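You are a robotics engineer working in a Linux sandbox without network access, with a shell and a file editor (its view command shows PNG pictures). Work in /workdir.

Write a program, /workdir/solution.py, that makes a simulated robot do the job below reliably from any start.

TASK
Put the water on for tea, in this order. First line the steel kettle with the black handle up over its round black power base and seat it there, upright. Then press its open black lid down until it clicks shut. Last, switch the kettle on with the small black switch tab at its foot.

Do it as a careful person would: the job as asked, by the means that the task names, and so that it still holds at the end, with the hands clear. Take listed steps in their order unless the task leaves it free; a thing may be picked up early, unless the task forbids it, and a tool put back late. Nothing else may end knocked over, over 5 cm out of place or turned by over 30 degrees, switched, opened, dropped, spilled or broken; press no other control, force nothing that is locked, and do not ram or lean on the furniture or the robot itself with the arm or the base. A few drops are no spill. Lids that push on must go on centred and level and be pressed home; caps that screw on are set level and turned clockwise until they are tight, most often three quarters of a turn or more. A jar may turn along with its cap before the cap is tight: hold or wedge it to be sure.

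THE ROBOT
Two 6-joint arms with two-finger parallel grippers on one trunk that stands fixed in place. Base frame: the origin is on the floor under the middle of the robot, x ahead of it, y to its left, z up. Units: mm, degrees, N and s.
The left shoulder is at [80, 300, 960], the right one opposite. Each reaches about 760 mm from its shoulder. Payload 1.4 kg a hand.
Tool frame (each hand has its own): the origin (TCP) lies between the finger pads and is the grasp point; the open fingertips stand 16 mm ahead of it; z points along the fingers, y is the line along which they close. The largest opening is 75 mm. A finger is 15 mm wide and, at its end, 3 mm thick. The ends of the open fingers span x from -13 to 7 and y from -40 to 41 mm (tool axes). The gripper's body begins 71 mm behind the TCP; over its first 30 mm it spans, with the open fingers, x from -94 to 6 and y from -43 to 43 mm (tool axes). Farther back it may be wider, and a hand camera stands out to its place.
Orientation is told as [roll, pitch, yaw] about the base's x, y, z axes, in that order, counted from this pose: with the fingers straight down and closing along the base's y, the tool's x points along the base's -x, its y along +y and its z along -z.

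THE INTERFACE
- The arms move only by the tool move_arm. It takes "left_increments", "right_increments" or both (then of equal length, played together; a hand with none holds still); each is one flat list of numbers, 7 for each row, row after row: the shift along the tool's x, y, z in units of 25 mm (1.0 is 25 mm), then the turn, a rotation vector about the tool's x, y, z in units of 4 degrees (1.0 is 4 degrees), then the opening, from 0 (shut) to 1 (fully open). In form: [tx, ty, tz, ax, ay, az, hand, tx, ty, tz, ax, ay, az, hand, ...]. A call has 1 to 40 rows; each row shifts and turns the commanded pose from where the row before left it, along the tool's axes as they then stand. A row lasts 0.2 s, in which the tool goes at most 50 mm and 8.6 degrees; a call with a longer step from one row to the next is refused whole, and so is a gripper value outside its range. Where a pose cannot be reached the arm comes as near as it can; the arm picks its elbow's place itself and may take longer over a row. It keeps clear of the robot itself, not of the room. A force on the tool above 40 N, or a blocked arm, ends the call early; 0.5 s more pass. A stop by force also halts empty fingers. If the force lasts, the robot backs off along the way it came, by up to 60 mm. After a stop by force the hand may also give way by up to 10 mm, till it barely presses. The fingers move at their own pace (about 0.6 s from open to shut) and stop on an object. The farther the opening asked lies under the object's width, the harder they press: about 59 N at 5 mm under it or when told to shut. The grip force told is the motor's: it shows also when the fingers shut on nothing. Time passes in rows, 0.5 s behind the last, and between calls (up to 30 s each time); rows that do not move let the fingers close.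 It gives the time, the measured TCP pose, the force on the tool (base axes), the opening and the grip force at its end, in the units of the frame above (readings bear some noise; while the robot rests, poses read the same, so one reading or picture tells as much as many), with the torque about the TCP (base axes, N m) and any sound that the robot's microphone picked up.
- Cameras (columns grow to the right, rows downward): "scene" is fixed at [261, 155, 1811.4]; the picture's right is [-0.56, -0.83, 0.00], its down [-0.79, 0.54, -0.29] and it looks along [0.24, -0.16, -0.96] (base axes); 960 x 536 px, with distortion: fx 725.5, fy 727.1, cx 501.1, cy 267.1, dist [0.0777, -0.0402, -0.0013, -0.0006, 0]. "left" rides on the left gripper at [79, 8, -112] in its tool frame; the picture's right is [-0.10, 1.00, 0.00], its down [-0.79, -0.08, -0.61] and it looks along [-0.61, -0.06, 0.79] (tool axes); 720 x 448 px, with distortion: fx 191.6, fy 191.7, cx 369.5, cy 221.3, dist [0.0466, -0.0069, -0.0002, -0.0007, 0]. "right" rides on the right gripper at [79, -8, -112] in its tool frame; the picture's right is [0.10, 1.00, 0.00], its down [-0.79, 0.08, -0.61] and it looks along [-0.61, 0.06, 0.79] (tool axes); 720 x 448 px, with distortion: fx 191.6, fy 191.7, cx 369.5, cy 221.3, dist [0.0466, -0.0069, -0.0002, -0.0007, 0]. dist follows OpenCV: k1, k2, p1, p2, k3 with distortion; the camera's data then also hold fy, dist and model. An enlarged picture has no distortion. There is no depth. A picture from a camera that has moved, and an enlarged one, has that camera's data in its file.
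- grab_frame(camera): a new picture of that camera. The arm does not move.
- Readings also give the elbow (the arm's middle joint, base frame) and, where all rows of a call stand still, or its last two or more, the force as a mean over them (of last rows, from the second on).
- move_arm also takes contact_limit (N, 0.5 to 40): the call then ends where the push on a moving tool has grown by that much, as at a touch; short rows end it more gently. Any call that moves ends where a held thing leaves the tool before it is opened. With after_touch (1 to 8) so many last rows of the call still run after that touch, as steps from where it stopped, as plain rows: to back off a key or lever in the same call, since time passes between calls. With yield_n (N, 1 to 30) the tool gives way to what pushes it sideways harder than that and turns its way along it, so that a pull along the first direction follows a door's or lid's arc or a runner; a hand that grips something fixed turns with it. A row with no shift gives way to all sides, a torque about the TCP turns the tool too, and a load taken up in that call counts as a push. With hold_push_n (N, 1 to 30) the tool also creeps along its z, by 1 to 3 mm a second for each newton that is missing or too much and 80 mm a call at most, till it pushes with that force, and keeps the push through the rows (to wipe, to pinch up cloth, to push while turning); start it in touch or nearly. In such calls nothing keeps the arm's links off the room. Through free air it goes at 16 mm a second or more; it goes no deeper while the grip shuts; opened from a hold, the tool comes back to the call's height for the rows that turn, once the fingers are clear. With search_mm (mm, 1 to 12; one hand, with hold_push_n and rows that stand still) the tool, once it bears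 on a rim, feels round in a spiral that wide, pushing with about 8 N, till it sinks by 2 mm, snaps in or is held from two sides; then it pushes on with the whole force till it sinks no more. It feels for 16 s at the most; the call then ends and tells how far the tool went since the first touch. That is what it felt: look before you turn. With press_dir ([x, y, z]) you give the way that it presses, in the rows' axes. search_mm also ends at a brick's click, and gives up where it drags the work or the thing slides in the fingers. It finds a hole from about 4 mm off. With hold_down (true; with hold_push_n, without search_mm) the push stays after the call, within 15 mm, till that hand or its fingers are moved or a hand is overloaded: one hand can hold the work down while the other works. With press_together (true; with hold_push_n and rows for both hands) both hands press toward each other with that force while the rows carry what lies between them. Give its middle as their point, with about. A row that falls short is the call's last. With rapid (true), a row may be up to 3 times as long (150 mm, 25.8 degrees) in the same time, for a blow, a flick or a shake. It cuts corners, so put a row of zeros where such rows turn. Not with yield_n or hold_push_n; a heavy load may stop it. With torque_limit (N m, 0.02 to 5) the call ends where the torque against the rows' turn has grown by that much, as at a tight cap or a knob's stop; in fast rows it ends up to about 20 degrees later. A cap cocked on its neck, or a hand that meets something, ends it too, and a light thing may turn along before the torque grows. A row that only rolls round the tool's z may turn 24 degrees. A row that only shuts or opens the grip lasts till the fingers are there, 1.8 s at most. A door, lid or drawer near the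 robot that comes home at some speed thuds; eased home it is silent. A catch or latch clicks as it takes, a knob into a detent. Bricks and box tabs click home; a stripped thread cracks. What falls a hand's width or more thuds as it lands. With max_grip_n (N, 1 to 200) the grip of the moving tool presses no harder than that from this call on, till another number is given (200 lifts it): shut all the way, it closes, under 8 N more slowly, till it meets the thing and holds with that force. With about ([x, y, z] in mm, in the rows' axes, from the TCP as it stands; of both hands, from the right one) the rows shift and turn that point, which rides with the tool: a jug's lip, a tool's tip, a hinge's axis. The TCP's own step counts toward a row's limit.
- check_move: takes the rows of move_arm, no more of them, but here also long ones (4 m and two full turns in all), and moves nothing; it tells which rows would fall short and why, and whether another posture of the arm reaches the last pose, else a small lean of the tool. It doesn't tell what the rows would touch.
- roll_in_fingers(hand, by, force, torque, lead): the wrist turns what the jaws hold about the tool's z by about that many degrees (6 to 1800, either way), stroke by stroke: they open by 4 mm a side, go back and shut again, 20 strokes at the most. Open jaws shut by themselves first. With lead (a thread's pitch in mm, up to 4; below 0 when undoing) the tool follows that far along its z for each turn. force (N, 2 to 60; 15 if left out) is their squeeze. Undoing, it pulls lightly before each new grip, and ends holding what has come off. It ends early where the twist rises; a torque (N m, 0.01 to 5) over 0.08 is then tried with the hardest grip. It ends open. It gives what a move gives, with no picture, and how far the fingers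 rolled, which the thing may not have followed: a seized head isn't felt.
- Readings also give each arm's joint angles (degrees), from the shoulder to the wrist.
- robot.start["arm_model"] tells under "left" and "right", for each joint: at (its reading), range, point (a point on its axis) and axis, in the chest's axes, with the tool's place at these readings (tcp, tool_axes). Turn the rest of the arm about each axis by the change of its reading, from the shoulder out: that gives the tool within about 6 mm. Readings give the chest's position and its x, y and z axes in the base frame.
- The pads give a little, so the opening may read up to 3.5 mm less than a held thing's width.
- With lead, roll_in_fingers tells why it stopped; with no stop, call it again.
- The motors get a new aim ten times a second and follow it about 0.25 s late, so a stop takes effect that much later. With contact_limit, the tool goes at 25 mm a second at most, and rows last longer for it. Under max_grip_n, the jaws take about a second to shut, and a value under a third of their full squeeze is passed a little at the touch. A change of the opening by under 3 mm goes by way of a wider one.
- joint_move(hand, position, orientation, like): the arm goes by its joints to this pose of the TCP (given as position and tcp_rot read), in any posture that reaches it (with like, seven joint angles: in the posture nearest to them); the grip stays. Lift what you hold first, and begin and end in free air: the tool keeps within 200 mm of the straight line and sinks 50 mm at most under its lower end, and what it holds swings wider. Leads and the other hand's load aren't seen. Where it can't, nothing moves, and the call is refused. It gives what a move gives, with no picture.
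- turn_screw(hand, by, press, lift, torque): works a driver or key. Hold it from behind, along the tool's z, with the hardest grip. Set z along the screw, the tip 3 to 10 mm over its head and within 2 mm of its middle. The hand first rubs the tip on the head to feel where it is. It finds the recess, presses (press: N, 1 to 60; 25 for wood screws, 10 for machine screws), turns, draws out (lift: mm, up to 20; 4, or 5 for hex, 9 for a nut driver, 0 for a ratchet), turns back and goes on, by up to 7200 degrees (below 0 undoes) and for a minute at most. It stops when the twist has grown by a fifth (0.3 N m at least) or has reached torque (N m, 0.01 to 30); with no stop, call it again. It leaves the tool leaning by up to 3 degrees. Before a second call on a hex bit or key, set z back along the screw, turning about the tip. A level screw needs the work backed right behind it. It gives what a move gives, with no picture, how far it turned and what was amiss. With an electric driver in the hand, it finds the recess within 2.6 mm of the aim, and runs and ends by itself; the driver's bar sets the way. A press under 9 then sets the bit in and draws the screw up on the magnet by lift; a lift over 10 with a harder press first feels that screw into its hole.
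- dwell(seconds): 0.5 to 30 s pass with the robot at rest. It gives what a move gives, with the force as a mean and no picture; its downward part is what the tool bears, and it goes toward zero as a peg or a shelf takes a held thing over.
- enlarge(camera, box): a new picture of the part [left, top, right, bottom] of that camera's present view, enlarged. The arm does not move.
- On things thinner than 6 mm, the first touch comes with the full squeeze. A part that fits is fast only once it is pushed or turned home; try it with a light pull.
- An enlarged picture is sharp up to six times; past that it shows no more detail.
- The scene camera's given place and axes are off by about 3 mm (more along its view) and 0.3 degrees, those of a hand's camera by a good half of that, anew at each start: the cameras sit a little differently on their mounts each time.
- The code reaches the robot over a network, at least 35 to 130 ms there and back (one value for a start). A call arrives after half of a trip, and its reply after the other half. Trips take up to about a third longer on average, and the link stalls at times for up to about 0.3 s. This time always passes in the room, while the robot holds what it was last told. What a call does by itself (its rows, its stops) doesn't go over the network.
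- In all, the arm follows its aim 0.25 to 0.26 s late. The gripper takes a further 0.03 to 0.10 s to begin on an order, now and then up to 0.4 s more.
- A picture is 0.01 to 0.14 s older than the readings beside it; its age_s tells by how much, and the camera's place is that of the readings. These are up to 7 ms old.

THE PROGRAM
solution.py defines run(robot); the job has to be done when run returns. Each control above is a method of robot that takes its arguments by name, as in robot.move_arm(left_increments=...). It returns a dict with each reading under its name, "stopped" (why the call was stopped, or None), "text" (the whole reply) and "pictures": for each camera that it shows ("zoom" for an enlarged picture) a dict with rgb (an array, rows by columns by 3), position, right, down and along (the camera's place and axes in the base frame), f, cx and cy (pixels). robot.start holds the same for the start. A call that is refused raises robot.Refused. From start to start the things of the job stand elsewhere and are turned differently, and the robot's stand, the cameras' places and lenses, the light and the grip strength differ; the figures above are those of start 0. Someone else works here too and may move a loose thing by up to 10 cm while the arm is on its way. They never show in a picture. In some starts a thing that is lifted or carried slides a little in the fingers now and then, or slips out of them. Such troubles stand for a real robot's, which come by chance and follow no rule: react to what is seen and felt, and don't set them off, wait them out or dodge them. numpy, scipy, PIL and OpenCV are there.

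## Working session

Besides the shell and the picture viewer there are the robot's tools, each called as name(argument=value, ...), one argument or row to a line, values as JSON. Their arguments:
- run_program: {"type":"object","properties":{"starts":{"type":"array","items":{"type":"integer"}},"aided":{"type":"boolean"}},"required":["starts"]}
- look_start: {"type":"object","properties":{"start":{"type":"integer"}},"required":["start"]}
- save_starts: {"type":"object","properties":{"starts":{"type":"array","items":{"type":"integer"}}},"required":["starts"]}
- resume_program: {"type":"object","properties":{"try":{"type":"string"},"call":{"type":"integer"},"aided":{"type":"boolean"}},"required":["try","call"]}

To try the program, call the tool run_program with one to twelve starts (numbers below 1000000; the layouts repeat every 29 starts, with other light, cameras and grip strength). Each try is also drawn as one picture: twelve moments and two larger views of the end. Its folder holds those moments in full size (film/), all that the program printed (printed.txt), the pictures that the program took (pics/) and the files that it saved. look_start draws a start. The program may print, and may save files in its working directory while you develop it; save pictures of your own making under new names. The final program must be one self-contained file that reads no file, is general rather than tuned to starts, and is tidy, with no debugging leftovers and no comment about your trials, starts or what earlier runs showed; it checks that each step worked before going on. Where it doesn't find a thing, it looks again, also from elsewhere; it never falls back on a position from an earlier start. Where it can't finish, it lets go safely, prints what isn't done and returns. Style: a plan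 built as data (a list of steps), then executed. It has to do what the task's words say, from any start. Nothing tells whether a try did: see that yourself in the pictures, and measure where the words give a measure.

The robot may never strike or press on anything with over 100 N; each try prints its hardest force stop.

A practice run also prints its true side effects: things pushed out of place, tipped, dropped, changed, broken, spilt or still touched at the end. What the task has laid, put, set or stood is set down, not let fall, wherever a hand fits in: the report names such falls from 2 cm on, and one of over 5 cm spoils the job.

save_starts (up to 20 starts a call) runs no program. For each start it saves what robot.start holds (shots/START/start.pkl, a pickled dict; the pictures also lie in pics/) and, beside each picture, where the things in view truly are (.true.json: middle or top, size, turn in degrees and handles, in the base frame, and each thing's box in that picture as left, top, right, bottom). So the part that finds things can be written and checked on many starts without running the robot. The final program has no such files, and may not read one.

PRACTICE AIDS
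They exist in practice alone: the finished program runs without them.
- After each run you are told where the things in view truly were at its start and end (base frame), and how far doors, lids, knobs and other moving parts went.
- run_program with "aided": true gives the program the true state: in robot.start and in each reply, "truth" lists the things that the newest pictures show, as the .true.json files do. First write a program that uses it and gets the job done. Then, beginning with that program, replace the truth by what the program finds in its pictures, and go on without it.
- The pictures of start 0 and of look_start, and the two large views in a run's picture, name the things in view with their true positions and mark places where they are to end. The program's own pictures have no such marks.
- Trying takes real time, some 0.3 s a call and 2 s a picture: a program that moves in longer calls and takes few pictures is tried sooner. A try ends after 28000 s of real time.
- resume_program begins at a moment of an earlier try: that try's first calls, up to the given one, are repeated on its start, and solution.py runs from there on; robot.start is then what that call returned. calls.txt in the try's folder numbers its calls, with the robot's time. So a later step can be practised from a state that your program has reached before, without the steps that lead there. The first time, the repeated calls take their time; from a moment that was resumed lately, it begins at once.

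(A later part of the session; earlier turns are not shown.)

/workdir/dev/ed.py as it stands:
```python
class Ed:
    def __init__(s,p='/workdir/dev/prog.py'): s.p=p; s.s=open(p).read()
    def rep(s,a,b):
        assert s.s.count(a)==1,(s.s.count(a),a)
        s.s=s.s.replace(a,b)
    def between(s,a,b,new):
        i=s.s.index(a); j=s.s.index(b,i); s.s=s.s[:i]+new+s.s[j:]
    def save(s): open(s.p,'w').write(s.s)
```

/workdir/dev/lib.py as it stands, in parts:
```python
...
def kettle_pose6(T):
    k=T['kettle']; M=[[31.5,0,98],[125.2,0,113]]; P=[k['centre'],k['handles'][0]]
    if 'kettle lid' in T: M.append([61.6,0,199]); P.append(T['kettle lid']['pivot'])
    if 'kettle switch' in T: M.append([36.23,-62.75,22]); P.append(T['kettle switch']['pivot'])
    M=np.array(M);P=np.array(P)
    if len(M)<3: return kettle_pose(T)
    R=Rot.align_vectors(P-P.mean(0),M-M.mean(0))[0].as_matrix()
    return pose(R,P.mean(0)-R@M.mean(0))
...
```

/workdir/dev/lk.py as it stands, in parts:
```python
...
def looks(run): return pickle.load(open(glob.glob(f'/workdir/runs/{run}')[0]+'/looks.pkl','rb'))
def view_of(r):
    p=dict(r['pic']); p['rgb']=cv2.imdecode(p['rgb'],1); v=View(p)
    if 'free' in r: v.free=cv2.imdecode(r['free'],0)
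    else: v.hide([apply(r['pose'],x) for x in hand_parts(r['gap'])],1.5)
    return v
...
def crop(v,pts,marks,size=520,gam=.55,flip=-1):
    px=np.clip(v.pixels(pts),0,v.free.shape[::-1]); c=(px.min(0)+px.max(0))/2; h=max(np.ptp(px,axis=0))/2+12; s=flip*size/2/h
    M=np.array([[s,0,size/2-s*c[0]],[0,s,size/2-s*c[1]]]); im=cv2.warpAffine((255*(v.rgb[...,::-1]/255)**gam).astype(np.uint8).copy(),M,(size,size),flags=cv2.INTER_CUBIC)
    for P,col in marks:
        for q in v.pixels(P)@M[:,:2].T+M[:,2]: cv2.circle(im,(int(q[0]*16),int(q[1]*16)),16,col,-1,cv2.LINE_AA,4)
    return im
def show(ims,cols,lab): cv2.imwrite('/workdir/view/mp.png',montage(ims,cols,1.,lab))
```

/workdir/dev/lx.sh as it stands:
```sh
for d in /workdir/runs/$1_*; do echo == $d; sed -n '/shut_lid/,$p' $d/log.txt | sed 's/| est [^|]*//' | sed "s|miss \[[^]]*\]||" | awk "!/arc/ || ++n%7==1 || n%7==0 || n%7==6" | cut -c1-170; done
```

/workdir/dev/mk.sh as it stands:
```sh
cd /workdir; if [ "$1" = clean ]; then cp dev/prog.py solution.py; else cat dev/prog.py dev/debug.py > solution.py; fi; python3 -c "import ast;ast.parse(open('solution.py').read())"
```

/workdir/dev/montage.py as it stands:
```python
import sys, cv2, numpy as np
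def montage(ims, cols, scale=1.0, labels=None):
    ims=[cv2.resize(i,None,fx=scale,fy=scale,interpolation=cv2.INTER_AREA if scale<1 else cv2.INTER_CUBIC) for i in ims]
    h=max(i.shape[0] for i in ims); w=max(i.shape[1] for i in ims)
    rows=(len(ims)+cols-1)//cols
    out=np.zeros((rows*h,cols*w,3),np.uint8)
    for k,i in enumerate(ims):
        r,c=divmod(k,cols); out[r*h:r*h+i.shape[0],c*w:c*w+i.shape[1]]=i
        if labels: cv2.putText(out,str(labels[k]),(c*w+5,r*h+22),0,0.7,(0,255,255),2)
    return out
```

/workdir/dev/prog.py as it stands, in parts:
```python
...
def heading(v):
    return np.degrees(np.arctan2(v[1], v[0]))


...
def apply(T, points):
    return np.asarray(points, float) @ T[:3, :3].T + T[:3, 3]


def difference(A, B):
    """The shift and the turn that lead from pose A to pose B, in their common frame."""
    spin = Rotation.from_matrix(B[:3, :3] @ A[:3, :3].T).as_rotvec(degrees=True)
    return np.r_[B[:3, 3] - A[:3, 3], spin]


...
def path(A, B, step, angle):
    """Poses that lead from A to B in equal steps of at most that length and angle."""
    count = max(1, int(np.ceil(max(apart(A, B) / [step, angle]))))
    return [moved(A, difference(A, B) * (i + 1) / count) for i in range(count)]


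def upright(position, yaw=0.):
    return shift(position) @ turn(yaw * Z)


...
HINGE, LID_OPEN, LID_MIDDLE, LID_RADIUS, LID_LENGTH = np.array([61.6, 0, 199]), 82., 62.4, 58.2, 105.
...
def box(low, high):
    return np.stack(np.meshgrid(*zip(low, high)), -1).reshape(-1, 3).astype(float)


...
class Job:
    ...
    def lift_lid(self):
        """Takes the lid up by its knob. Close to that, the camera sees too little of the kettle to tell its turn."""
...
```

run_program(
  starts=[7,18,10,13],
  aided=true,
)

```text
start 7: the program ran to its end; ended at 73 s after 53 calls; force stops 0; side effects: none; picture: runs/044_start7/film.png
truly, at the start (base frame, mm): kettle middle [512.0, -93.0, 858.0], turned 141.0 degrees; kettle base top [704.0, 52.0, 777.0], turned 111.0 degrees; kettle lid middle [495.0, -79.0, 1016.0], turned to 81.8 degrees (shut 0.0, open 82.0); kettle switch middle [554.0, -2.0, 782.0], turned to 0.0 degrees (shut 0.0, open 14.0); gym card middle [622.0, -226.0, 761.0], turned -130.0 degrees; library card middle [675.0, -279.0, 761.0], turned -135.0 degrees; kettle base middle [704.0, 52.0, 771.0], turned -159.0 degrees; old drive middle [799.0, -389.0, 765.0], turned -50.0 degrees
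truly, at the end (base frame, mm): kettle middle [510.0, -93.0, 858.0], turned 139.0 degrees; kettle base top [704.0, 52.0, 777.0], turned 111.0 degrees; kettle lid middle [494.0, -79.0, 1016.0], turned to 81.7 degrees (shut 0.0, open 82.0); kettle switch middle [556.0, -5.0, 782.0], turned to 0.0 degrees (shut 0.0, open 14.0); gym card middle [622.0, -226.0, 761.0], turned -130.0 degrees; library card middle [675.0, -279.0, 761.0], turned -135.0 degrees
truly, parts that move: kettle lid turns from 0 (shut) to 82 (open) degrees: 81.8 at the start, -0 to 82 on the way, 81.7 at the end; kettle switch turns from 0 (shut) to 14 (open) degrees: 0 at the start, 0 to 0 on the way, 0 at the end; card shredder power button slides from 0 (shut) to 2 (open) mm: -0 at the start, -0 to -0 on the way, -0 at the end
The kettle is on its base, shut and switched on.

start 18: the program ran to its end; ended at 70 s after 51 calls; force stops 0; side effects: none; picture: runs/044_start18/film.png
truly, at the start (base frame, mm): kettle middle [519.0, -54.0, 858.0], turned 130.0 degrees; kettle base top [701.0, 134.0, 777.0], turned 137.0 degrees; kettle lid middle [505.0, -38.0, 1016.0], turned to 81.8 degrees (shut 0.0, open 82.0); kettle switch middle [578.0, 26.0, 782.0], turned to 0.0 degrees (shut 0.0, open 14.0); gym card middle [664.0, -197.0, 761.0], turned -130.0 degrees; library card middle [717.0, -250.0, 761.0], turned -135.0 degrees; kettle base middle [701.0, 134.0, 771.0], turned -134.0 degrees; old drive middle [799.0, -318.0, 765.0], turned -50.0 degrees; card shredder power button middle [822.0, -182.0, 930.0], slid to -0.0 (shut 0.0, open 2.0)
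truly, at the end (base frame, mm): kettle middle [519.0, -54.0, 858.0], turned 129.0 degrees; kettle base top [701.0, 134.0, 777.0], turned 137.0 degrees; kettle lid middle [505.0, -38.0, 1016.0], turned to 82.0 degrees (shut 0.0, open 82.0); kettle switch middle [578.0, 25.0, 782.0], turned to 0.0 degrees (shut 0.0, open 14.0); gym card middle [664.0, -197.0, 761.0], turned -130.0 degrees; library card middle [717.0, -250.0, 761.0], turned -135.0 degrees
truly, parts that move: kettle lid turns from 0 (shut) to 82 (open) degrees: 81.8 at the start, -0 to 82 on the way, 82 at the end; kettle switch turns from 0 (shut) to 14 (open) degrees: 0 at the start, 0 to 0 on the way, 0 at the end; card shredder power button slides from 0 (shut) to 2 (open) mm: -0 at the start, -0 to -0 on the way, -0 at the end; drive dock erase button slides from 0 (shut) to 2 (open) mm: -0 at the start, -0 to -0 on the way, -0 at the end
The kettle is on its base, shut and switched on.

start 10: the program ran to its end; ended at 116 s after 87 calls; force stops 0; side effects: none; picture: runs/044_start10/film.png
truly, at the start (base frame, mm): kettle middle [541.0, -17.0, 858.0], turned 178.0 degrees; kettle base top [747.0, 161.0, 777.0], turned 68.0 degrees; kettle lid middle [519.0, -16.0, 1016.0], turned to 81.8 degrees (shut 0.0, open 82.0); kettle switch middle [520.0, 81.0, 782.0], turned to 0.0 degrees (shut 0.0, open 14.0); gym card middle [682.0, -132.0, 761.0], turned -130.0 degrees; library card middle [735.0, -185.0, 761.0], turned -135.0 degrees; kettle base middle [747.0, 161.0, 771.0], turned 158.0 degrees; old drive middle [799.0, -318.0, 765.0], turned -50.0 degrees; card shredder power button middle [822.0, -182.0, 930.0], slid to -0.0 (shut 0.0, open 2.0)
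truly, at the end (base frame, mm): kettle middle [541.0, -16.0, 858.0], turned 179.0 degrees; kettle base top [747.0, 161.0, 777.0], turned 68.0 degrees; kettle lid middle [519.0, -16.0, 1016.0], turned to 82.0 degrees (shut 0.0, open 82.0); kettle switch middle [519.0, 81.0, 782.0], turned to 0.0 degrees (shut 0.0, open 14.0)
truly, parts that move: kettle lid turns from 0 (shut) to 82 (open) degrees: 81.8 at the start, -0 to 82 on the way, 82 at the end; kettle switch turns from 0 (shut) to 14 (open) degrees: 0 at the start, 0 to 0 on the way, 0 at the end; card shredder power button slides from 0 (shut) to 2 (open) mm: -0 at the start, -0 to -0 on the way, -0 at the end; drive dock erase button slides from 0 (shut) to 2 (open) mm: -0 at the start, -0 to -0 on the way, -0 at the end
The kettle is on its base, shut and switched on.

start 13: the program ran to its end; ended at 135 s after 116 calls; force stops 0; side effects: none; picture: runs/044_start13/film.png
truly, at the start (base frame, mm): kettle middle [547.0, -68.0, 858.0], turned -135.0 degrees; kettle base top [682.0, 150.0, 777.0], turned 148.0 degrees; kettle lid middle [532.0, -84.0, 1016.0], turned to 81.8 degrees (shut 0.0, open 82.0); kettle switch middle [462.0, -17.0, 782.0], turned to 0.0 degrees (shut 0.0, open 14.0); gym card middle [665.0, -198.0, 761.0], turned -130.0 degrees; kettle base middle [682.0, 150.0, 771.0], turned -122.0 degrees; library card middle [718.0, -251.0, 761.0], turned -135.0 degrees; old drive middle [799.0, -318.0, 765.0], turned -50.0 degrees; card shredder power button middle [822.0, -182.0, 930.0], slid to -0.0 (shut 0.0, open 2.0)
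truly, at the end (base frame, mm): kettle middle [547.0, -82.0, 858.0], turned -126.0 degrees; kettle base top [682.0, 150.0, 777.0], turned 148.0 degrees; kettle lid middle [535.0, -100.0, 1016.0], turned to 82.0 degrees (shut 0.0, open 82.0); kettle switch middle [455.0, -45.0, 782.0], turned to 0.0 degrees (shut 0.0, open 14.0); gym card middle [665.0, -198.0, 761.0], turned -130.0 degrees; library card middle [718.0, -251.0, 761.0], turned -135.0 degrees
truly, parts that move: kettle lid turns from 0 (shut) to 82 (open) degrees: 81.8 at the start, -0 to 82 on the way, 82 at the end; kettle switch turns from 0 (shut) to 14 (open) degrees: 0 at the start, 0 to 0 on the way, 0 at the end; card shredder power button slides from 0 (shut) to 2 (open) mm: -0 at the start, -0 to -0 on the way, -0 at the end; drive dock erase button slides from 0 (shut) to 2 (open) mm: -0 at the start, -0 to -0 on the way, -0 at the end
The kettle is on its base, shut and switched on.
```

```bash
cd /workdir; sh dev/lx.sh 044 | grep -v shut_lid
```

```text
== /workdir/runs/044_start10
[37s] survey  K91/0.99 LID=0 b65/0.72 | true h -0 tilt 0.1 off [-174.8 -178.9] lid -0 | hand [127.7  -4.3 308.4]
[64s]   arc gap 22.6 F 7.3  K108/0.78 K108/0.78 K110/0.79 K57/0.73 K57/0.73 K55/0.77 | true h -0 tilt 0.1 off [-174.8 -178.9] lid 9 | hand [ -8.2  -6.2 233.7]
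[74s]   arc gap 20.6 F 3.8   | true h -0 tilt 0.1 off [-174.8 -178.9] lid 80 | hand [ 74.7   1.3 277.5]
[75s]   arc gap 20.3 F 2.1   | true h -0 tilt 0.1 off [-174.8 -178.9] lid 76 | hand [ 67.8  -0.2 279.2]
[77s]   reply ['heard: click']
[78s] lift_lid   | true h -0 tilt 0.1 off [-174.8 -178.9] lid -0 | hand [137.8 -53.1 261.3]
[78s] survey  K107/0.99 LID=0 b66/0.73 | true h -0 tilt 0.1 off [-174.8 -178.9] lid -0 | hand [137.8 -53.1 261.3]
[102s]   arc gap 23.1 F 6.9  K103/0.76 K104/0.76 K107/0.79 K51/0.72 K51/0.72 K51/0.72 | true h -0 tilt 0.2 off [-175.2 -179.1] lid 14 | hand [ -7.2  -3.7 240.8]
[110s]   arc gap 22.9 F 7.6   | true h 0 tilt 0.3 off [-175.1 -177.7] lid 82 | hand [ 77.9  -2.7 277.6]
[111s]   arc gap 23.0 F 6.7   | true h -0 tilt 0.1 off [-174.9 -177.5] lid 80 | hand [ 72.2  -4.4 279.4]
[115s] lift_lid   | true h -0 tilt 0.1 off [-174.9 -177.5] lid 82 | hand [147.6 -56.7 282.6]
[115s] survey  K127/0.99 b65/0.72 | true h -0 tilt 0.1 off [-174.9 -177.5] lid 82 | hand [147.6 -56.7 282.6]
[116s] real 168 cpu 31
== /workdir/runs/044_start13
[39s] survey  K79/0.96 b71/0.79 | true h -0 tilt 0.1 off [-113.  -195.6] lid -0 | hand [120.2 -12.2 307.2]
[59s]   arc gap 23.7 F 6.0  K131/0.91 K55/0.82 | true h 0 tilt 0.1 off [-112.2 -195.9] lid 13 | hand [ -1.6  -4.1 240.7]
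[67s]   arc gap 23.2 F 6.1   | true h -0 tilt 0.1 off [-113.5 -197.7] lid 77 | hand [ 78.5 -10.4 265.8]
[68s]   arc gap 23.2 F 5.8   | true h 0 tilt 0.2 off [-113.3 -198.2] lid 72 | hand [ 71.   -8.8 268.4]
[70s]   reply ['heard: click']
[72s] lift_lid   | true h 0 tilt 0.2 off [-113.3 -198.2] lid -0 | hand [148.8 -60.3 266.1]
[72s] survey  K161/0.95 b73/0.81 | true h 0 tilt 0.2 off [-113.3 -198.2] lid -0 | hand [148.8 -60.3 266.1]
[89s]   arc gap 23.5 F 7.5  K134/0.92 K55/0.82 | true h 0 tilt 0.2 off [-113.3 -198.2] lid 13 | hand [ -2.2  -4.4 239. ]
[98s]   arc gap 23.0 F 5.9   | true h 0 tilt 0.1 off [-115.6 -201.1] lid 77 | hand [ 80.1  -7.7 265.1]
[99s]   arc gap 23.0 F 6.6   | true h 0 tilt 0.2 off [-115.6 -201.7] lid 73 | hand [ 72.8  -6.9 266.9]
[101s]   reply ['heard: click']
[102s] lift_lid   | true h 0 tilt 0.2 off [-115.6 -201.7] lid -0 | hand [149.8 -61.3 262.9]
[102s] survey  K167/0.95 b74/0.82 | true h 0 tilt 0.2 off [-115.6 -201.7] lid -0 | hand [149.8 -61.3 262.9]
[120s]   arc gap 23.3 F 10.8  K138/0.93 K55/0.82 | true h 0 tilt 0.2 off [-115.6 -201.7] lid 13 | hand [ -2.   -4.3 240.9]
[129s]   arc gap 23.3 F 10.9   | true h -0 tilt 0.1 off [-116.8 -206.4] lid 82 | hand [ 83.9  -6.  263.7]
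[130s]   arc gap 23.3 F 10.3   | true h -0 tilt 0.1 off [-116.8 -206.4] lid 76 | hand [ 76.7  -4.8 267.1]
[133s] lift_lid   | true h -0 tilt 0.1 off [-116.8 -206.4] lid 82 | hand [153.9 -60.9 265.2]
[133s] survey  K193/0.99 b70/0.78 | true h -0 tilt 0.1 off [-116.8 -206.4] lid 82 | hand [153.9 -60.9 265.2]
[135s] real 188 cpu 23
== /workdir/runs/044_start18
[36s] survey  K87/0.87 b89/0.99 | true h 0 tilt 0.1 off [-161.7 -212.7] lid -0 | hand [125.8  -5.1 304.6]
[56s]   arc gap 23.7 F 6.8  K100/0.97 K30/0.81 | true h 0 tilt 0.1 off [-161.7 -212.7] lid 10 | hand [ -5.    1.8 235.9]
[64s]   arc gap 23.5 F 5.6   | true h 3 tilt 2.3 off [-164.1 -214.3] lid 82 | hand [ 83.6  -0.2 270.7]
[65s]   arc gap 23.5 F 5.4   | true h 2 tilt 1.3 off [-162.6 -213. ] lid 82 | hand [ 79.4   1.8 271.3]
[68s] lift_lid   | true h -0 tilt 0.2 off [-162.4 -212.7] lid 82 | hand [172.4  -1.  294.3]
[68s] survey  K137/0.99 b90/1.00 | true h -0 tilt 0.2 off [-162.4 -212.7] lid 82 | hand [172.4  -1.  294.3]
[70s] real 106 cpu 18
== /workdir/runs/044_start7
[37s] survey  K76/1.00 LID=0 b81/0.90 | true h -0 tilt 0.0 off [-167.4 -164.6] lid -0 | hand [127.1  -3.3 309.9]
[59s]   arc gap 23.3 F 7.1  K63/0.70 K71/0.87 K33/0.70 K33/0.70 K32/0.73 | true h -0 tilt 0.0 off [-167.4 -164.6] lid 13 | hand [ -3.4  -1.4 236.9]
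[66s]   arc gap 23.3 F 6.3   | true h 3 tilt 2.5 off [-166.9 -164.7] lid 82 | hand [ 81.8   7.1 271.4]
[68s]   arc gap 23.3 F 6.4   | true h 1 tilt 1.1 off [-170.1 -166.5] lid 82 | hand [ 75.9   6.3 272. ]
[71s] lift_lid   | true h -0 tilt 0.2 off [-170.5 -166. ] lid 82 | hand [168.3  -9.7 285.8]
[71s] survey  K122/0.95 b81/0.90 | true h -0 tilt 0.2 off [-170.5 -166. ] lid 82 | hand [168.3  -9.7 285.8]
[73s] real 113 cpu 22
```

```bash
cd /workdir; for s in 18 7 13; do grep arc runs/044_start$s/log.txt | head -7 | sed 's/| est [^|]*//; s/ K[0-9][^|]*//' | cut -c1-200; done; cat > dev/t25.py <<'E'
from lk import *
ims=[];lab=[]
for a in sys.argv[1:]:
    L=[r for r in looks(a) if r['by']=='_g']
    for r in (L[0],L[5]):
        v=view_of(r)
        ims.append(crop(v,apply(r['pose'],box([-40,-50,-10],[40,50,30])),[],400,.7)); lab.append(f"{a} {r['t']}")
        K=lib.kettle_pose6(r['T']); print(a,r['t'],'tilt axis',difference(upright(K[:3,3],heading(K[:3,0])),K)[3:]@K[:3,:3])
show(ims,4,lab)
E
cd dev; python3 t25.py 044_start18 044_start7 044_start13 044_start10
```

```text
[56s]   arc gap 23.7 F 6.8 miss [ 2.2 -0.3 -6.1  0.7 -0.3 -0.4]| true h 0 tilt 0.1 off [-161.7 -212.7] lid 10 | hand [ -5.    1.8 235.9]
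[58s]   arc gap 23.7 F 5.7 miss [ 2.7  0.  -3.9  0.5 -0.2 -0.1]  | true h 0 tilt 0.1 off [-161.7 -212.7] lid 27 | hand [  7.5   0.8 253.4]
[59s]   arc gap 23.5 F 6.2 miss [ 2.2  1.4 -3.3  0.3 -0.3  0. ]  | true h 0 tilt 0.1 off [-161.7 -212.7] lid 43 | hand [ 24.6  -0.  265.7]
[61s]   arc gap 23.5 F 5.8 miss [ 1.1  1.6 -4.3  0.6 -0.   0.2]  | true h 0 tilt 0.1 off [-161.7 -212.7] lid 59 | hand [ 43.7   0.2 272.3]
[62s]   arc gap 23.5 F 5.7 miss [-0.5  0.2 -6.1  0.7  0.4  0.1]  | true h 0 tilt 0.1 off [-161.7 -212.7] lid 75 | hand [ 63.2   1.8 273.4]
[64s]   arc gap 23.5 F 5.6 miss [ 1.   0.5 -6.5  0.6  0.4  0.6]  | true h 3 tilt 2.3 off [-164.1 -214.3] lid 82 | hand [ 83.6  -0.2 270.7]
[65s]   arc gap 23.5 F 5.4 miss [-2.2  1.6 -7.2  0.7  0.9 -0. ]  | true h 2 tilt 1.3 off [-162.6 -213. ] lid 82 | hand [ 79.4   1.8 271.3]
[59s]   arc gap 23.3 F 7.1 miss [-1.5 -2.1 -4.1  0.1  0.4 -0.8]| true h -0 tilt 0.0 off [-167.4 -164.6] lid 13 | hand [ -3.4  -1.4 236.9]
[60s]   arc gap 23.3 F 7.0 miss [-2.4 -3.8 -3.1 -0.2  0.1 -1.1]  | true h -0 tilt 0.0 off [-167.4 -164.6] lid 29 | hand [  8.5   0.7 253.1]
[62s]   arc gap 23.3 F 6.6 miss [-3.8 -4.4 -2.8 -0.1  0.4 -1.6]  | true h -0 tilt 0.0 off [-167.4 -164.6] lid 46 | hand [ 24.9   2.4 265.2]
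[64s]   arc gap 23.2 F 6.4 miss [-5.8 -5.9 -3.8  0.   0.9 -1.8]  | true h -0 tilt 0.0 off [-167.4 -164.6] lid 61 | hand [ 43.7   5.2 271.7]
[65s]   arc gap 23.2 F 6.7 miss [-6.  -8.  -5.5  0.5  1.4 -2.1]  | true h -0 tilt 0.0 off [-167.4 -164.6] lid 76 | hand [ 62.2   7.3 272.7]
[66s]   arc gap 23.3 F 6.3 miss [-4.3 -8.3 -4.4  0.7  1.  -2.3]  | true h 3 tilt 2.5 off [-166.9 -164.7] lid 82 | hand [ 81.8   7.1 271.4]
[68s]   arc gap 23.3 F 6.4 miss [-4.8 -7.2 -5.4  0.6  0.9 -1.8]  | true h 1 tilt 1.1 off [-170.1 -166.5] lid 82 | hand [ 75.9   6.3 272. ]
[59s]   arc gap 23.7 F 6.0 miss [-2.1 -3.7 -0.9 -0.5  0.5 -0.6]| true h 0 tilt 0.1 off [-112.2 -195.9] lid 13 | hand [ -1.6  -4.1 240.7]
[60s]   arc gap 23.7 F 5.8 miss [-2.9 -3.6 -3.4 -0.4  0.8 -0.7]  | true h 0 tilt 0.1 off [-112.2 -195.9] lid 27 | hand [ 11.3  -4.8 253.5]
[62s]   arc gap 23.7 F 5.1 miss [-2.6 -1.3 -5.3 -0.2  1.2 -0.5]  | true h 0 tilt 0.1 off [-112.2 -195.9] lid 40 | hand [ 25.2  -6.2 263.6]
[64s]   arc gap 23.6 F 5.2 miss [-3.4 -0.3 -8.   0.9  1.6 -0.4]  | true h 0 tilt 0.1 off [-112.2 -195.9] lid 53 | hand [ 43.2  -7.4 268.5]
[66s]   arc gap 23.5 F 4.3 miss [ -2.7   3.8 -10.4   2.    1.6   0.8]  | true h 0 tilt 0.2 off [-113.  -195.4] lid 64 | hand [ 59.2  -9.7 269.3]
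[67s]   arc gap 23.2 F 6.1 miss [ -2.1   5.7 -11.5   1.2   1.2   2. ]  | true h -0 tilt 0.1 off [-113.5 -197.7] lid 77 | hand [ 78.5 -10.4 265.8]
[68s]   arc gap 23.2 F 5.8 miss [ -0.5   5.1 -10.3   0.9   0.6   1.9]  | true h 0 tilt 0.2 off [-113.3 -198.2] lid 72 | hand [ 71.   -8.8 268.4]
044_start18 56.4 tilt axis [-0.1  0.   0. ]
044_start18 63.6 tilt axis [-0.3  2.2  0. ]
044_start7 58.7 tilt axis [ 0. -0.  0.]
044_start7 66.5 tilt axis [ 0.8  2.4 -0. ]
044_start13 58.6 tilt axis [ 0.1 -0.   0. ]
044_start13 67.4 tilt axis [ 0.1 -0.1  0. ]
044_start10 64.3 tilt axis [-0.  -0.1 -0. ]
044_start10 74.0 tilt axis [-0.  -0.1 -0. ]
```

View /workdir/view/mp.png

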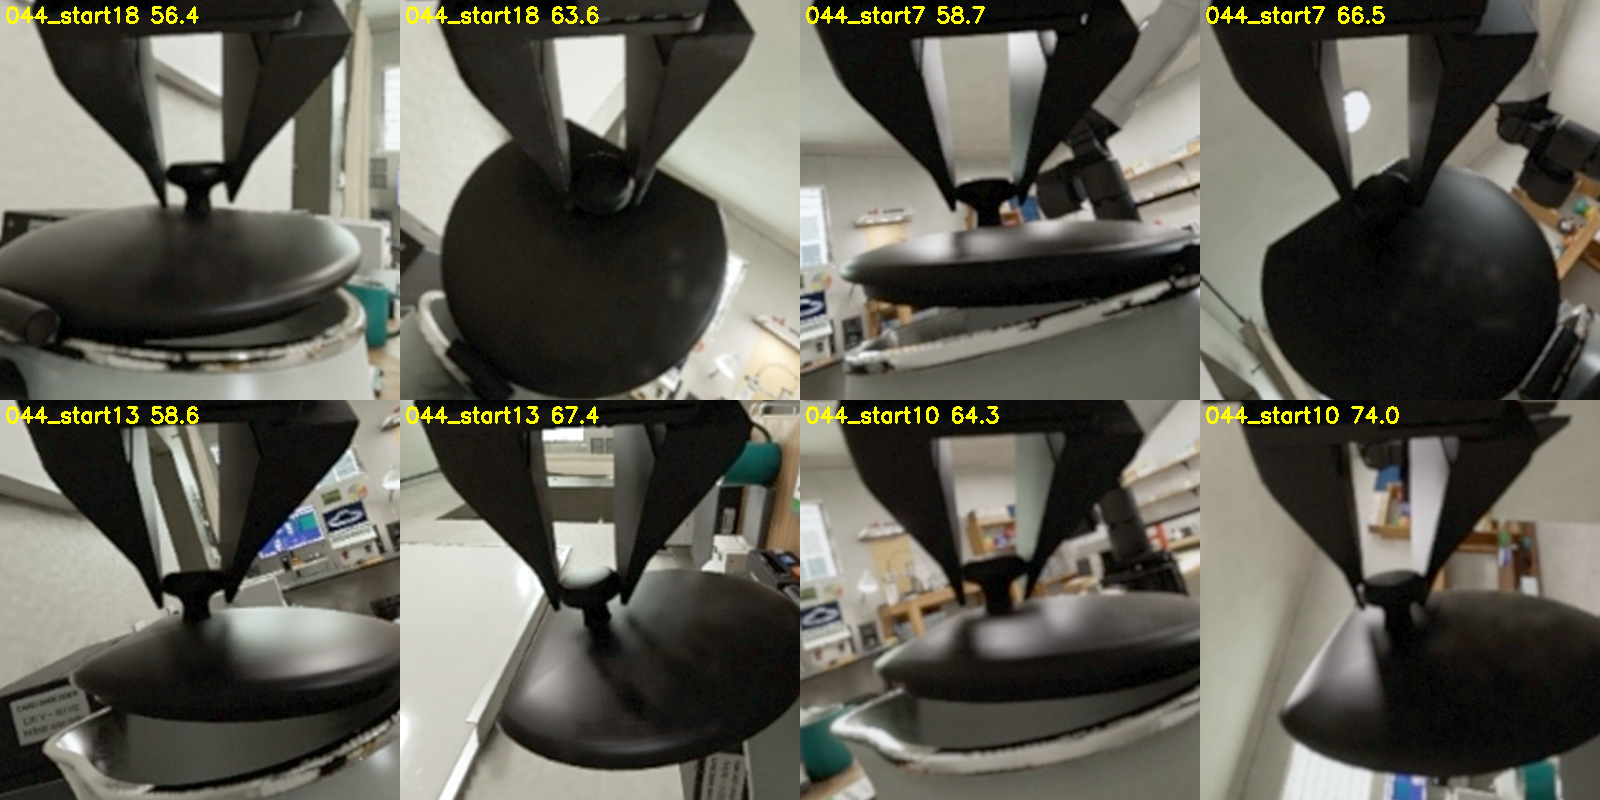

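```bash
cd /workdir; python3 - <<'E'
import sys; sys.path.insert(0,'dev')
from ed import Ed
e=Ed()
e.rep("self.close_by, self.reopenings = False, 3","self.close_by, self.lid_lifts = False, list(LID_LIFTS)")
e.rep("return self.lid == 0 and self.reopenings > 0","return self.lid == 0 and len(self.lid_lifts) > 0")
e.rep('''            self.reopenings -= 1
            self.lift_lid()
''','''            self.lift_lid(self.lid_lifts.pop(0))
''')
e.rep("def lift_lid(self):","def lift_lid(self, angle):")
e.rep("for lid in (14, 28, 42, 56, 70, LID_OPEN + 3, LID_OPEN - 2):","for lid in np.linspace(0, angle, 7)[1:]:")
e.rep("TAB_FINGERS = ","LID_LIFTS = (81, 88, 75, 84)  # the lid stays up only if let go near its stop, and the hand is no gauge of that\nTAB_FINGERS = ")
e.save()
E
sh dev/mk.sh; cat dev/sm.py
```

```text
import sys,glob,re,numpy as np
# sm.py run : one line for each start
for f in sorted(glob.glob(f'/workdir/runs/{sys.argv[1]}*/log.txt')):
    L=open(f).read().split('\n'); K=[(int(a),float(b)) for l in L for a,b in re.findall(r'K(\d+)/(\S+)',l)]
    W=[l for l in L if ' watch ' in l]; H=[float(m.group(1)) for l in W for m in [re.search(r'true h (\S+)',l) or re.search(r'est h (\S+)',l)] if m]
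    seat=[re.sub(r' +',' ',re.sub(r'.*is_seated (\w+).*?\| (true h \S+ tilt \S+ off \[.*?\])?.*(est h .*?\]).*',r'\1 \2 \3',l)) for l in L if 'is_seated' in l]
    g=[re.search(r'grasp (\S+)',l).group(1) for l in L if 'grasp [' in l]
    sl=[np.array(m.group(1).split(),float) for l in W for m in [re.search(r'slid \[(.*?)\]',l)] if m]
    print(f.split('/')[-2],'grasp',*g,'watches',len(W),'maxh',max(H or [0]),'slid',np.abs(sl).max() if sl else '-','minK',min(k for k,_ in K),min(s for _,s in K),'clicks',sum('click' in l for l in L),'stops',sum('stopped' in l and 'reply' in l for l in L),'refused',sum('REFUSED' in l for l in L),'trouble',sum('TROUBLE' in l for l in L),'|',' ; '.join(seat),L[-2])
```

run_program(
  starts=[30,41,8,43,45,46,47,48],
  aided=true,
)

```text
start 30: the program ran to its end; ended at 112 s after 125 calls; force stops 0; side effects: none; picture: runs/045_start30/film.png
truly, at the start (base frame, mm): kettle middle [494.0, -86.0, 858.0], turned -135.0 degrees; kettle base top [718.0, 118.0, 777.0], turned 172.0 degrees; kettle lid middle [479.0, -102.0, 1016.0], turned to 81.8 degrees (shut 0.0, open 82.0); kettle switch middle [409.0, -35.0, 782.0], turned to 0.0 degrees (shut 0.0, open 14.0); gym card middle [612.0, -216.0, 761.0], turned -130.0 degrees; library card middle [665.0, -269.0, 761.0], turned -135.0 degrees; kettle base middle [718.0, 118.0, 771.0], turned -98.0 degrees; old drive middle [799.0, -389.0, 765.0], turned -50.0 degrees; card shredder power button middle [822.0, -252.0, 930.0], slid to -0.0 (shut 0.0, open 2.0)
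truly, at the end (base frame, mm): kettle middle [689.0, 102.0, 874.0], turned -150.0 degrees; kettle lid middle [714.0, 116.0, 975.0], turned to -0.0 degrees (shut 0.0, open 82.0); kettle switch middle [622.0, 174.0, 789.0], turned to 14.0 degrees (shut 0.0, open 14.0); kettle base middle [718.0, 118.0, 771.0], turned -98.0 degrees; gym card middle [612.0, -216.0, 761.0], turned -130.0 degrees; library card middle [665.0, -269.0, 761.0], turned -135.0 degrees
truly, parts that move: kettle lid turns from 0 (shut) to 82 (open) degrees: 81.8 at the start, -0 to 81.9 on the way, -0 at the end; kettle switch turns from 0 (shut) to 14 (open) degrees: 0 at the start, 0 to 14 on the way, 14 at the end; card shredder power button slides from 0 (shut) to 2 (open) mm: -0 at the start, -0 to -0 on the way, -0 at the end
The kettle is on its base, shut and switched on.

start 41: the program ran to its end; ended at 112 s after 118 calls; force stops 0; side effects: none; picture: runs/045_start41/film.png
truly, at the start (base frame, mm): kettle middle [507.0, 47.0, 858.0], turned -147.0 degrees; kettle base top [726.0, 223.0, 777.0], turned 121.0 degrees; kettle lid middle [489.0, 34.0, 1016.0], turned to 81.8 degrees (shut 0.0, open 82.0); kettle switch middle [434.0, 114.0, 782.0], turned to 0.0 degrees (shut 0.0, open 14.0); gym card middle [669.0, -132.0, 761.0], turned -130.0 degrees; kettle base middle [726.0, 223.0, 771.0], turned -149.0 degrees; library card middle [722.0, -185.0, 761.0], turned -135.0 degrees; old drive middle [799.0, -247.0, 765.0], turned -50.0 degrees
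truly, at the end (base frame, mm): kettle middle [702.0, 204.0, 874.0], turned -141.0 degrees; kettle lid middle [724.0, 222.0, 975.0], turned to -0.0 degrees (shut 0.0, open 82.0); kettle switch middle [624.0, 263.0, 789.0], turned to 14.0 degrees (shut 0.0, open 14.0); kettle base middle [726.0, 223.0, 771.0], turned -149.0 degrees; card shredder middle [834.0, -14.0, 860.0], turned -45.0 degrees
truly, parts that move: kettle lid turns from 0 (shut) to 82 (open) degrees: 81.8 at the start, -0 to 81.9 on the way, -0 at the end; kettle switch turns from 0 (shut) to 14 (open) degrees: 0 at the start, 0 to 14 on the way, 14 at the end; card shredder power button slides from 0 (shut) to 2 (open) mm: -0 at the start, -0 to -0 on the way, -0 at the end
The kettle is on its base, shut and switched on.

start 8: the program ran to its end; ended at 110 s after 120 calls; force stops 0; side effects: none; picture: runs/045_start8/film.png
truly, at the start (base frame, mm): kettle middle [555.0, -76.0, 858.0], turned -135.0 degrees; kettle base top [723.0, 160.0, 777.0], turned 48.0 degrees; kettle lid middle [540.0, -92.0, 1016.0], turned to 81.8 degrees (shut 0.0, open 82.0); kettle switch middle [469.0, -25.0, 782.0], turned to 0.0 degrees (shut 0.0, open 14.0); gym card middle [672.0, -206.0, 761.0], turned -130.0 degrees; library card middle [725.0, -259.0, 761.0], turned -135.0 degrees; kettle base middle [723.0, 160.0, 771.0], turned 138.0 degrees; old drive middle [799.0, -318.0, 765.0], turned -50.0 degrees; card shredder power button middle [822.0, -182.0, 930.0], slid to -0.0 (shut 0.0, open 2.0)
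truly, at the end (base frame, mm): kettle middle [698.0, 142.0, 874.0], turned -145.0 degrees; kettle lid middle [721.0, 158.0, 975.0], turned to -0.0 degrees (shut 0.0, open 82.0); kettle switch middle [624.0, 208.0, 789.0], turned to 14.0 degrees (shut 0.0, open 14.0); kettle base middle [723.0, 160.0, 771.0], turned 138.0 degrees; gym card middle [672.0, -206.0, 761.0], turned -130.0 degrees; library card middle [725.0, -259.0, 761.0], turned -135.0 degrees; card shredder middle [834.0, -85.0, 860.0], turned -45.0 degrees
truly, parts that move: kettle lid turns from 0 (shut) to 82 (open) degrees: 81.8 at the start, -0 to 82 on the way, -0 at the end; kettle switch turns from 0 (shut) to 14 (open) degrees: 0 at the start, 0 to 14 on the way, 14 at the end; card shredder power button slides from 0 (shut) to 2 (open) mm: -0 at the start, -0 to -0 on the way, -0 at the end; drive dock erase button slides from 0 (shut) to 2 (open) mm: -0 at the start, -0 to -0 on the way, -0 at the end
The kettle is on its base, shut and switched on.

start 43: the program ran to its end; ended at 104 s after 105 calls; force stops 0; side effects: none; picture: runs/045_start43/film.png
truly, at the start (base frame, mm): kettle middle [509.0, -101.0, 858.0], turned -135.0 degrees; kettle base top [672.0, 139.0, 777.0], turned -5.0 degrees; kettle lid middle [494.0, -116.0, 1016.0], turned to 81.8 degrees (shut 0.0, open 82.0); kettle switch middle [424.0, -49.0, 782.0], turned to 0.0 degrees (shut 0.0, open 14.0); gym card middle [626.0, -231.0, 761.0], turned -130.0 degrees; library card middle [680.0, -284.0, 761.0], turned -135.0 degrees; kettle base middle [672.0, 139.0, 771.0], turned 85.0 degrees; old drive middle [764.0, -354.0, 765.0], turned -50.0 degrees; card shredder power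 button middle [787.0, -217.0, 930.0], slid to -0.0 (shut 0.0, open 2.0); card shredder middle [799.0, -120.0, 860.0], turned -45.0 degrees
truly, at the end (base frame, mm): kettle middle [646.0, 123.0, 874.0], turned -149.0 degrees; kettle lid middle [670.0, 137.0, 975.0], turned to -0.0 degrees (shut 0.0, open 82.0); kettle switch middle [576.0, 192.0, 789.0], turned to 14.0 degrees (shut 0.0, open 14.0); kettle base middle [672.0, 139.0, 771.0], turned 85.0 degrees; gym card middle [626.0, -231.0, 761.0], turned -130.0 degrees; library card middle [680.0, -284.0, 761.0], turned -135.0 degrees; old drive middle [764.0, -354.0, 765.0], turned -50.0 degrees
truly, parts that move: kettle lid turns from 0 (shut) to 82 (open) degrees: 81.8 at the start, -0 to 81.9 on the way, -0 at the end; kettle switch turns from 0 (shut) to 14 (open) degrees: 0 at the start, 0 to 14 on the way, 14 at the end; card shredder power button slides from 0 (shut) to 2 (open) mm: -0 at the start, -0 to -0 on the way, -0 at the end; drive dock erase button slides from 0 (shut) to 2 (open) mm: -0 at the start, -0 to -0 on the way, -0 at the end
The kettle is on its base, shut and switched on.

start 45: the program ran to its end; ended at 110 s after 118 calls; force stops 0; side effects: none; picture: runs/045_start45/film.png
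truly, at the start (base frame, mm): kettle middle [546.0, -49.0, 858.0], turned -159.0 degrees; kettle base top [725.0, 182.0, 777.0], turned -45.0 degrees; kettle lid middle [526.0, -57.0, 1016.0], turned to 81.8 degrees (shut 0.0, open 82.0); kettle switch middle [488.0, 32.0, 782.0], turned to 0.0 degrees (shut 0.0, open 14.0); gym card middle [668.0, -201.0, 761.0], turned -130.0 degrees; library card middle [721.0, -254.0, 761.0], turned -135.0 degrees; kettle base middle [725.0, 182.0, 771.0], turned 46.0 degrees; old drive middle [799.0, -318.0, 765.0], turned -50.0 degrees; card shredder power button middle [822.0, -182.0, 930.0], slid to -0.0 (shut 0.0, open 2.0)
truly, at the end (base frame, mm): kettle middle [701.0, 162.0, 874.0], turned -144.0 degrees; kettle base top [725.0, 182.0, 777.0], turned -45.0 degrees; kettle lid middle [724.0, 178.0, 975.0], turned to -0.0 degrees (shut 0.0, open 82.0); kettle switch middle [625.0, 225.0, 789.0], turned to 14.0 degrees (shut 0.0, open 14.0); kettle base middle [725.0, 182.0, 771.0], turned 45.0 degrees; gym card middle [668.0, -201.0, 761.0], turned -130.0 degrees; library card middle [721.0, -254.0, 761.0], turned -135.0 degrees
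truly, parts that move: kettle lid turns from 0 (shut) to 82 (open) degrees: 81.8 at the start, -0 to 81.9 on the way, -0 at the end; kettle switch turns from 0 (shut) to 14 (open) degrees: 0 at the start, 0 to 14 on the way, 14 at the end; card shredder power button slides from 0 (shut) to 2 (open) mm: -0 at the start, -0 to -0 on the way, -0 at the end
The kettle is on its base, shut and switched on.

start 46: the program ran to its end; ended at 125 s after 124 calls; force stops 0; side effects: none; picture: runs/045_start46/film.png
truly, at the start (base frame, mm): kettle middle [546.0, -67.0, 858.0], turned -135.0 degrees; kettle base top [690.0, 211.0, 777.0], turned 40.0 degrees; kettle lid middle [531.0, -83.0, 1016.0], turned to 81.8 degrees (shut 0.0, open 82.0); kettle switch middle [461.0, -16.0, 782.0], turned to 0.0 degrees (shut 0.0, open 14.0); gym card middle [664.0, -197.0, 761.0], turned -130.0 degrees; kettle base middle [690.0, 211.0, 771.0], turned 130.0 degrees; library card middle [717.0, -250.0, 761.0], turned -135.0 degrees; old drive middle [799.0, -318.0, 765.0], turned -50.0 degrees; card shredder power button middle [822.0, -182.0, 930.0], slid to -0.0 (shut 0.0, open 2.0)
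truly, at the end (base frame, mm): kettle middle [667.0, 190.0, 874.0], turned -143.0 degrees; kettle lid middle [689.0, 206.0, 975.0], turned to -0.0 degrees (shut 0.0, open 82.0); kettle switch middle [590.0, 251.0, 789.0], turned to 14.0 degrees (shut 0.0, open 14.0); kettle base middle [690.0, 211.0, 771.0], turned 130.0 degrees; gym card middle [664.0, -197.0, 761.0], turned -130.0 degrees; library card middle [717.0, -250.0, 761.0], turned -135.0 degrees
truly, parts that move: kettle lid turns from 0 (shut) to 82 (open) degrees: 81.8 at the start, -0 to 82 on the way, -0 at the end; kettle switch turns from 0 (shut) to 14 (open) degrees: 0 at the start, 0 to 14 on the way, 14 at the end; card shredder power button slides from 0 (shut) to 2 (open) mm: -0 at the start, -0 to -0 on the way, -0 at the end; drive dock erase button slides from 0 (shut) to 2 (open) mm: -0 at the start, -0 to -0 on the way, -0 at the end
The kettle is on its base, shut and switched on.

start 47: the program ran to its end; ended at 106 s after 106 calls; force stops 0; side effects: none; picture: runs/045_start47/film.png
truly, at the start (base frame, mm): kettle middle [519.0, -54.0, 858.0], turned 130.0 degrees; kettle base top [701.0, 134.0, 777.0], turned 137.0 degrees; kettle lid middle [505.0, -38.0, 1016.0], turned to 81.8 degrees (shut 0.0, open 82.0); kettle switch middle [578.0, 26.0, 782.0], turned to 0.0 degrees (shut 0.0, open 14.0); gym card middle [664.0, -197.0, 761.0], turned -130.0 degrees; library card middle [717.0, -250.0, 761.0], turned -135.0 degrees; kettle base middle [701.0, 134.0, 771.0], turned -134.0 degrees; old drive middle [799.0, -318.0, 765.0], turned -50.0 degrees; card shredder power button middle [822.0, -182.0, 930.0], slid to -0.0 (shut 0.0, open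 2.0)
truly, at the end (base frame, mm): kettle middle [676.0, 118.0, 874.0], turned -149.0 degrees; kettle lid middle [700.0, 132.0, 975.0], turned to -0.0 degrees (shut 0.0, open 82.0); kettle switch middle [606.0, 188.0, 789.0], turned to 14.0 degrees (shut 0.0, open 14.0); kettle base middle [702.0, 134.0, 771.0], turned -133.0 degrees; gym card middle [664.0, -197.0, 761.0], turned -130.0 degrees; library card middle [717.0, -250.0, 761.0], turned -135.0 degrees; card shredder middle [834.0, -85.0, 860.0], turned -45.0 degrees
truly, parts that move: kettle lid turns from 0 (shut) to 82 (open) degrees: 81.8 at the start, -0 to 81.9 on the way, -0 at the end; kettle switch turns from 0 (shut) to 14 (open) degrees: 0 at the start, 0 to 14 on the way, 14 at the end; card shredder power button slides from 0 (shut) to 2 (open) mm: -0 at the start, -0 to -0 on the way, -0 at the end
The kettle is on its base, shut and switched on.

start 48: the program ran to its end; ended at 98 s after 110 calls; force stops 0; side effects: none; picture: runs/045_start48/film.png
truly, at the start (base frame, mm): kettle middle [484.0, -41.0, 858.0], turned 149.0 degrees; kettle base top [660.0, 155.0, 777.0], turned 63.0 degrees; kettle lid middle [465.0, -31.0, 1016.0], turned to 81.8 degrees (shut 0.0, open 82.0); kettle switch middle [513.0, 54.0, 782.0], turned to 0.0 degrees (shut 0.0, open 14.0); gym card middle [581.0, -185.0, 761.0], turned -130.0 degrees; library card middle [634.0, -238.0, 761.0], turned -135.0 degrees; kettle base middle [660.0, 155.0, 771.0], turned 153.0 degrees; old drive middle [764.0, -354.0, 765.0], turned -50.0 degrees; card shredder middle [799.0, -120.0, 860.0], turned -45.0 degrees
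truly, at the end (base frame, mm): kettle middle [633.0, 138.0, 874.0], turned -149.0 degrees; kettle base top [660.0, 155.0, 777.0], turned 63.0 degrees; kettle lid middle [657.0, 152.0, 975.0], turned to -0.0 degrees (shut 0.0, open 82.0); kettle switch middle [564.0, 207.0, 789.0], turned to 14.0 degrees (shut 0.0, open 14.0); kettle base middle [660.0, 155.0, 771.0], turned 153.0 degrees; library card middle [634.0, -238.0, 761.0], turned -135.0 degrees; gym card middle [581.0, -185.0, 761.0], turned -130.0 degrees; old drive middle [764.0, -354.0, 765.0], turned -50.0 degrees
truly, parts that move: kettle lid turns from 0 (shut) to 82 (open) degrees: 81.8 at the start, -0 to 81.9 on the way, -0 at the end; kettle switch turns from 0 (shut) to 14 (open) degrees: 0 at the start, 0 to 14 on the way, 14 at the end; card shredder power button slides from 0 (shut) to 2 (open) mm: -0 at the start, -0 to -0 on the way, -0 at the end
The kettle is on its base, shut and switched on.
```

```bash
cd /workdir; python3 dev/sm.py 045
```

```text
045_start30 grasp [0] watches 13 maxh 57.0 slid 3.2 minK 71 0.86 clicks 2 stops 0 refused 0 trouble 0 | True true h 16 tilt 0.0 off [-1.5 -0.5] est h 17 tilt 0.0/0.6 off [0.1 0.7] [112s] real 189 cpu 25
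045_start41 grasp [0] watches 12 maxh 44.0 slid 3.6 minK 63 0.88 clicks 2 stops 0 refused 2 trouble 0 | True true h 16 tilt 0.1 off [0.7 1.3] est h 17 tilt 0.0/0.6 off [0.8 2.3] [112s] real 195 cpu 25
045_start43 grasp [0] watches 11 maxh 42.0 slid 2.6 minK 70 0.88 clicks 2 stops 0 refused 0 trouble 0 | True true h 16 tilt 0.2 off [1.5 0.2] est h 17 tilt 0.0/0.4 off [1.6 1.4] [104s] real 172 cpu 25
045_start45 grasp [0] watches 13 maxh 43.0 slid 3.2 minK 63 0.9 clicks 2 stops 0 refused 0 trouble 0 | True true h 16 tilt 0.1 off [ 1.4 -1.4] est h 16 tilt 0.0/0.8 off [ 2.4 -0.2] [110s] real 191 cpu 25
045_start46 grasp [0] watches 11 maxh 41.0 slid 2.2 minK 58 0.78 clicks 2 stops 0 refused 0 trouble 0 | True true h 16 tilt 0.2 off [ 1.8 -2. ] est h 16 tilt 0.0/0.1 off [ 1.6 -1.3] [125s] real 199 cpu 28
045_start47 grasp [0] watches 12 maxh 38.0 slid 2.2 minK 73 0.74 clicks 2 stops 0 refused 0 trouble 0 | True true h 16 tilt 0.2 off [ 1.4 -0.1] est h 16 tilt 0.0/0.4 off [2.3 0.2] [106s] real 195 cpu 31
045_start48 grasp [0] watches 12 maxh 40.0 slid 2.1 minK 71 0.87 clicks 2 stops 0 refused 0 trouble 0 | True true h 16 tilt 0.1 off [ 0.4 -1.4] est h 16 tilt 0.0/0.4 off [ 0.5 -0.1] [98s] real 173 cpu 23
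045_start8 grasp [0] watches 12 maxh 44.0 slid 4.2 minK 69 0.84 clicks 2 stops 0 refused 0 trouble 0 | True true h 16 tilt 0.0 off [0.7 0.1] est h 16 tilt 0.0/0.6 off [2.4 1.5] [110s] real 185 cpu 25
```

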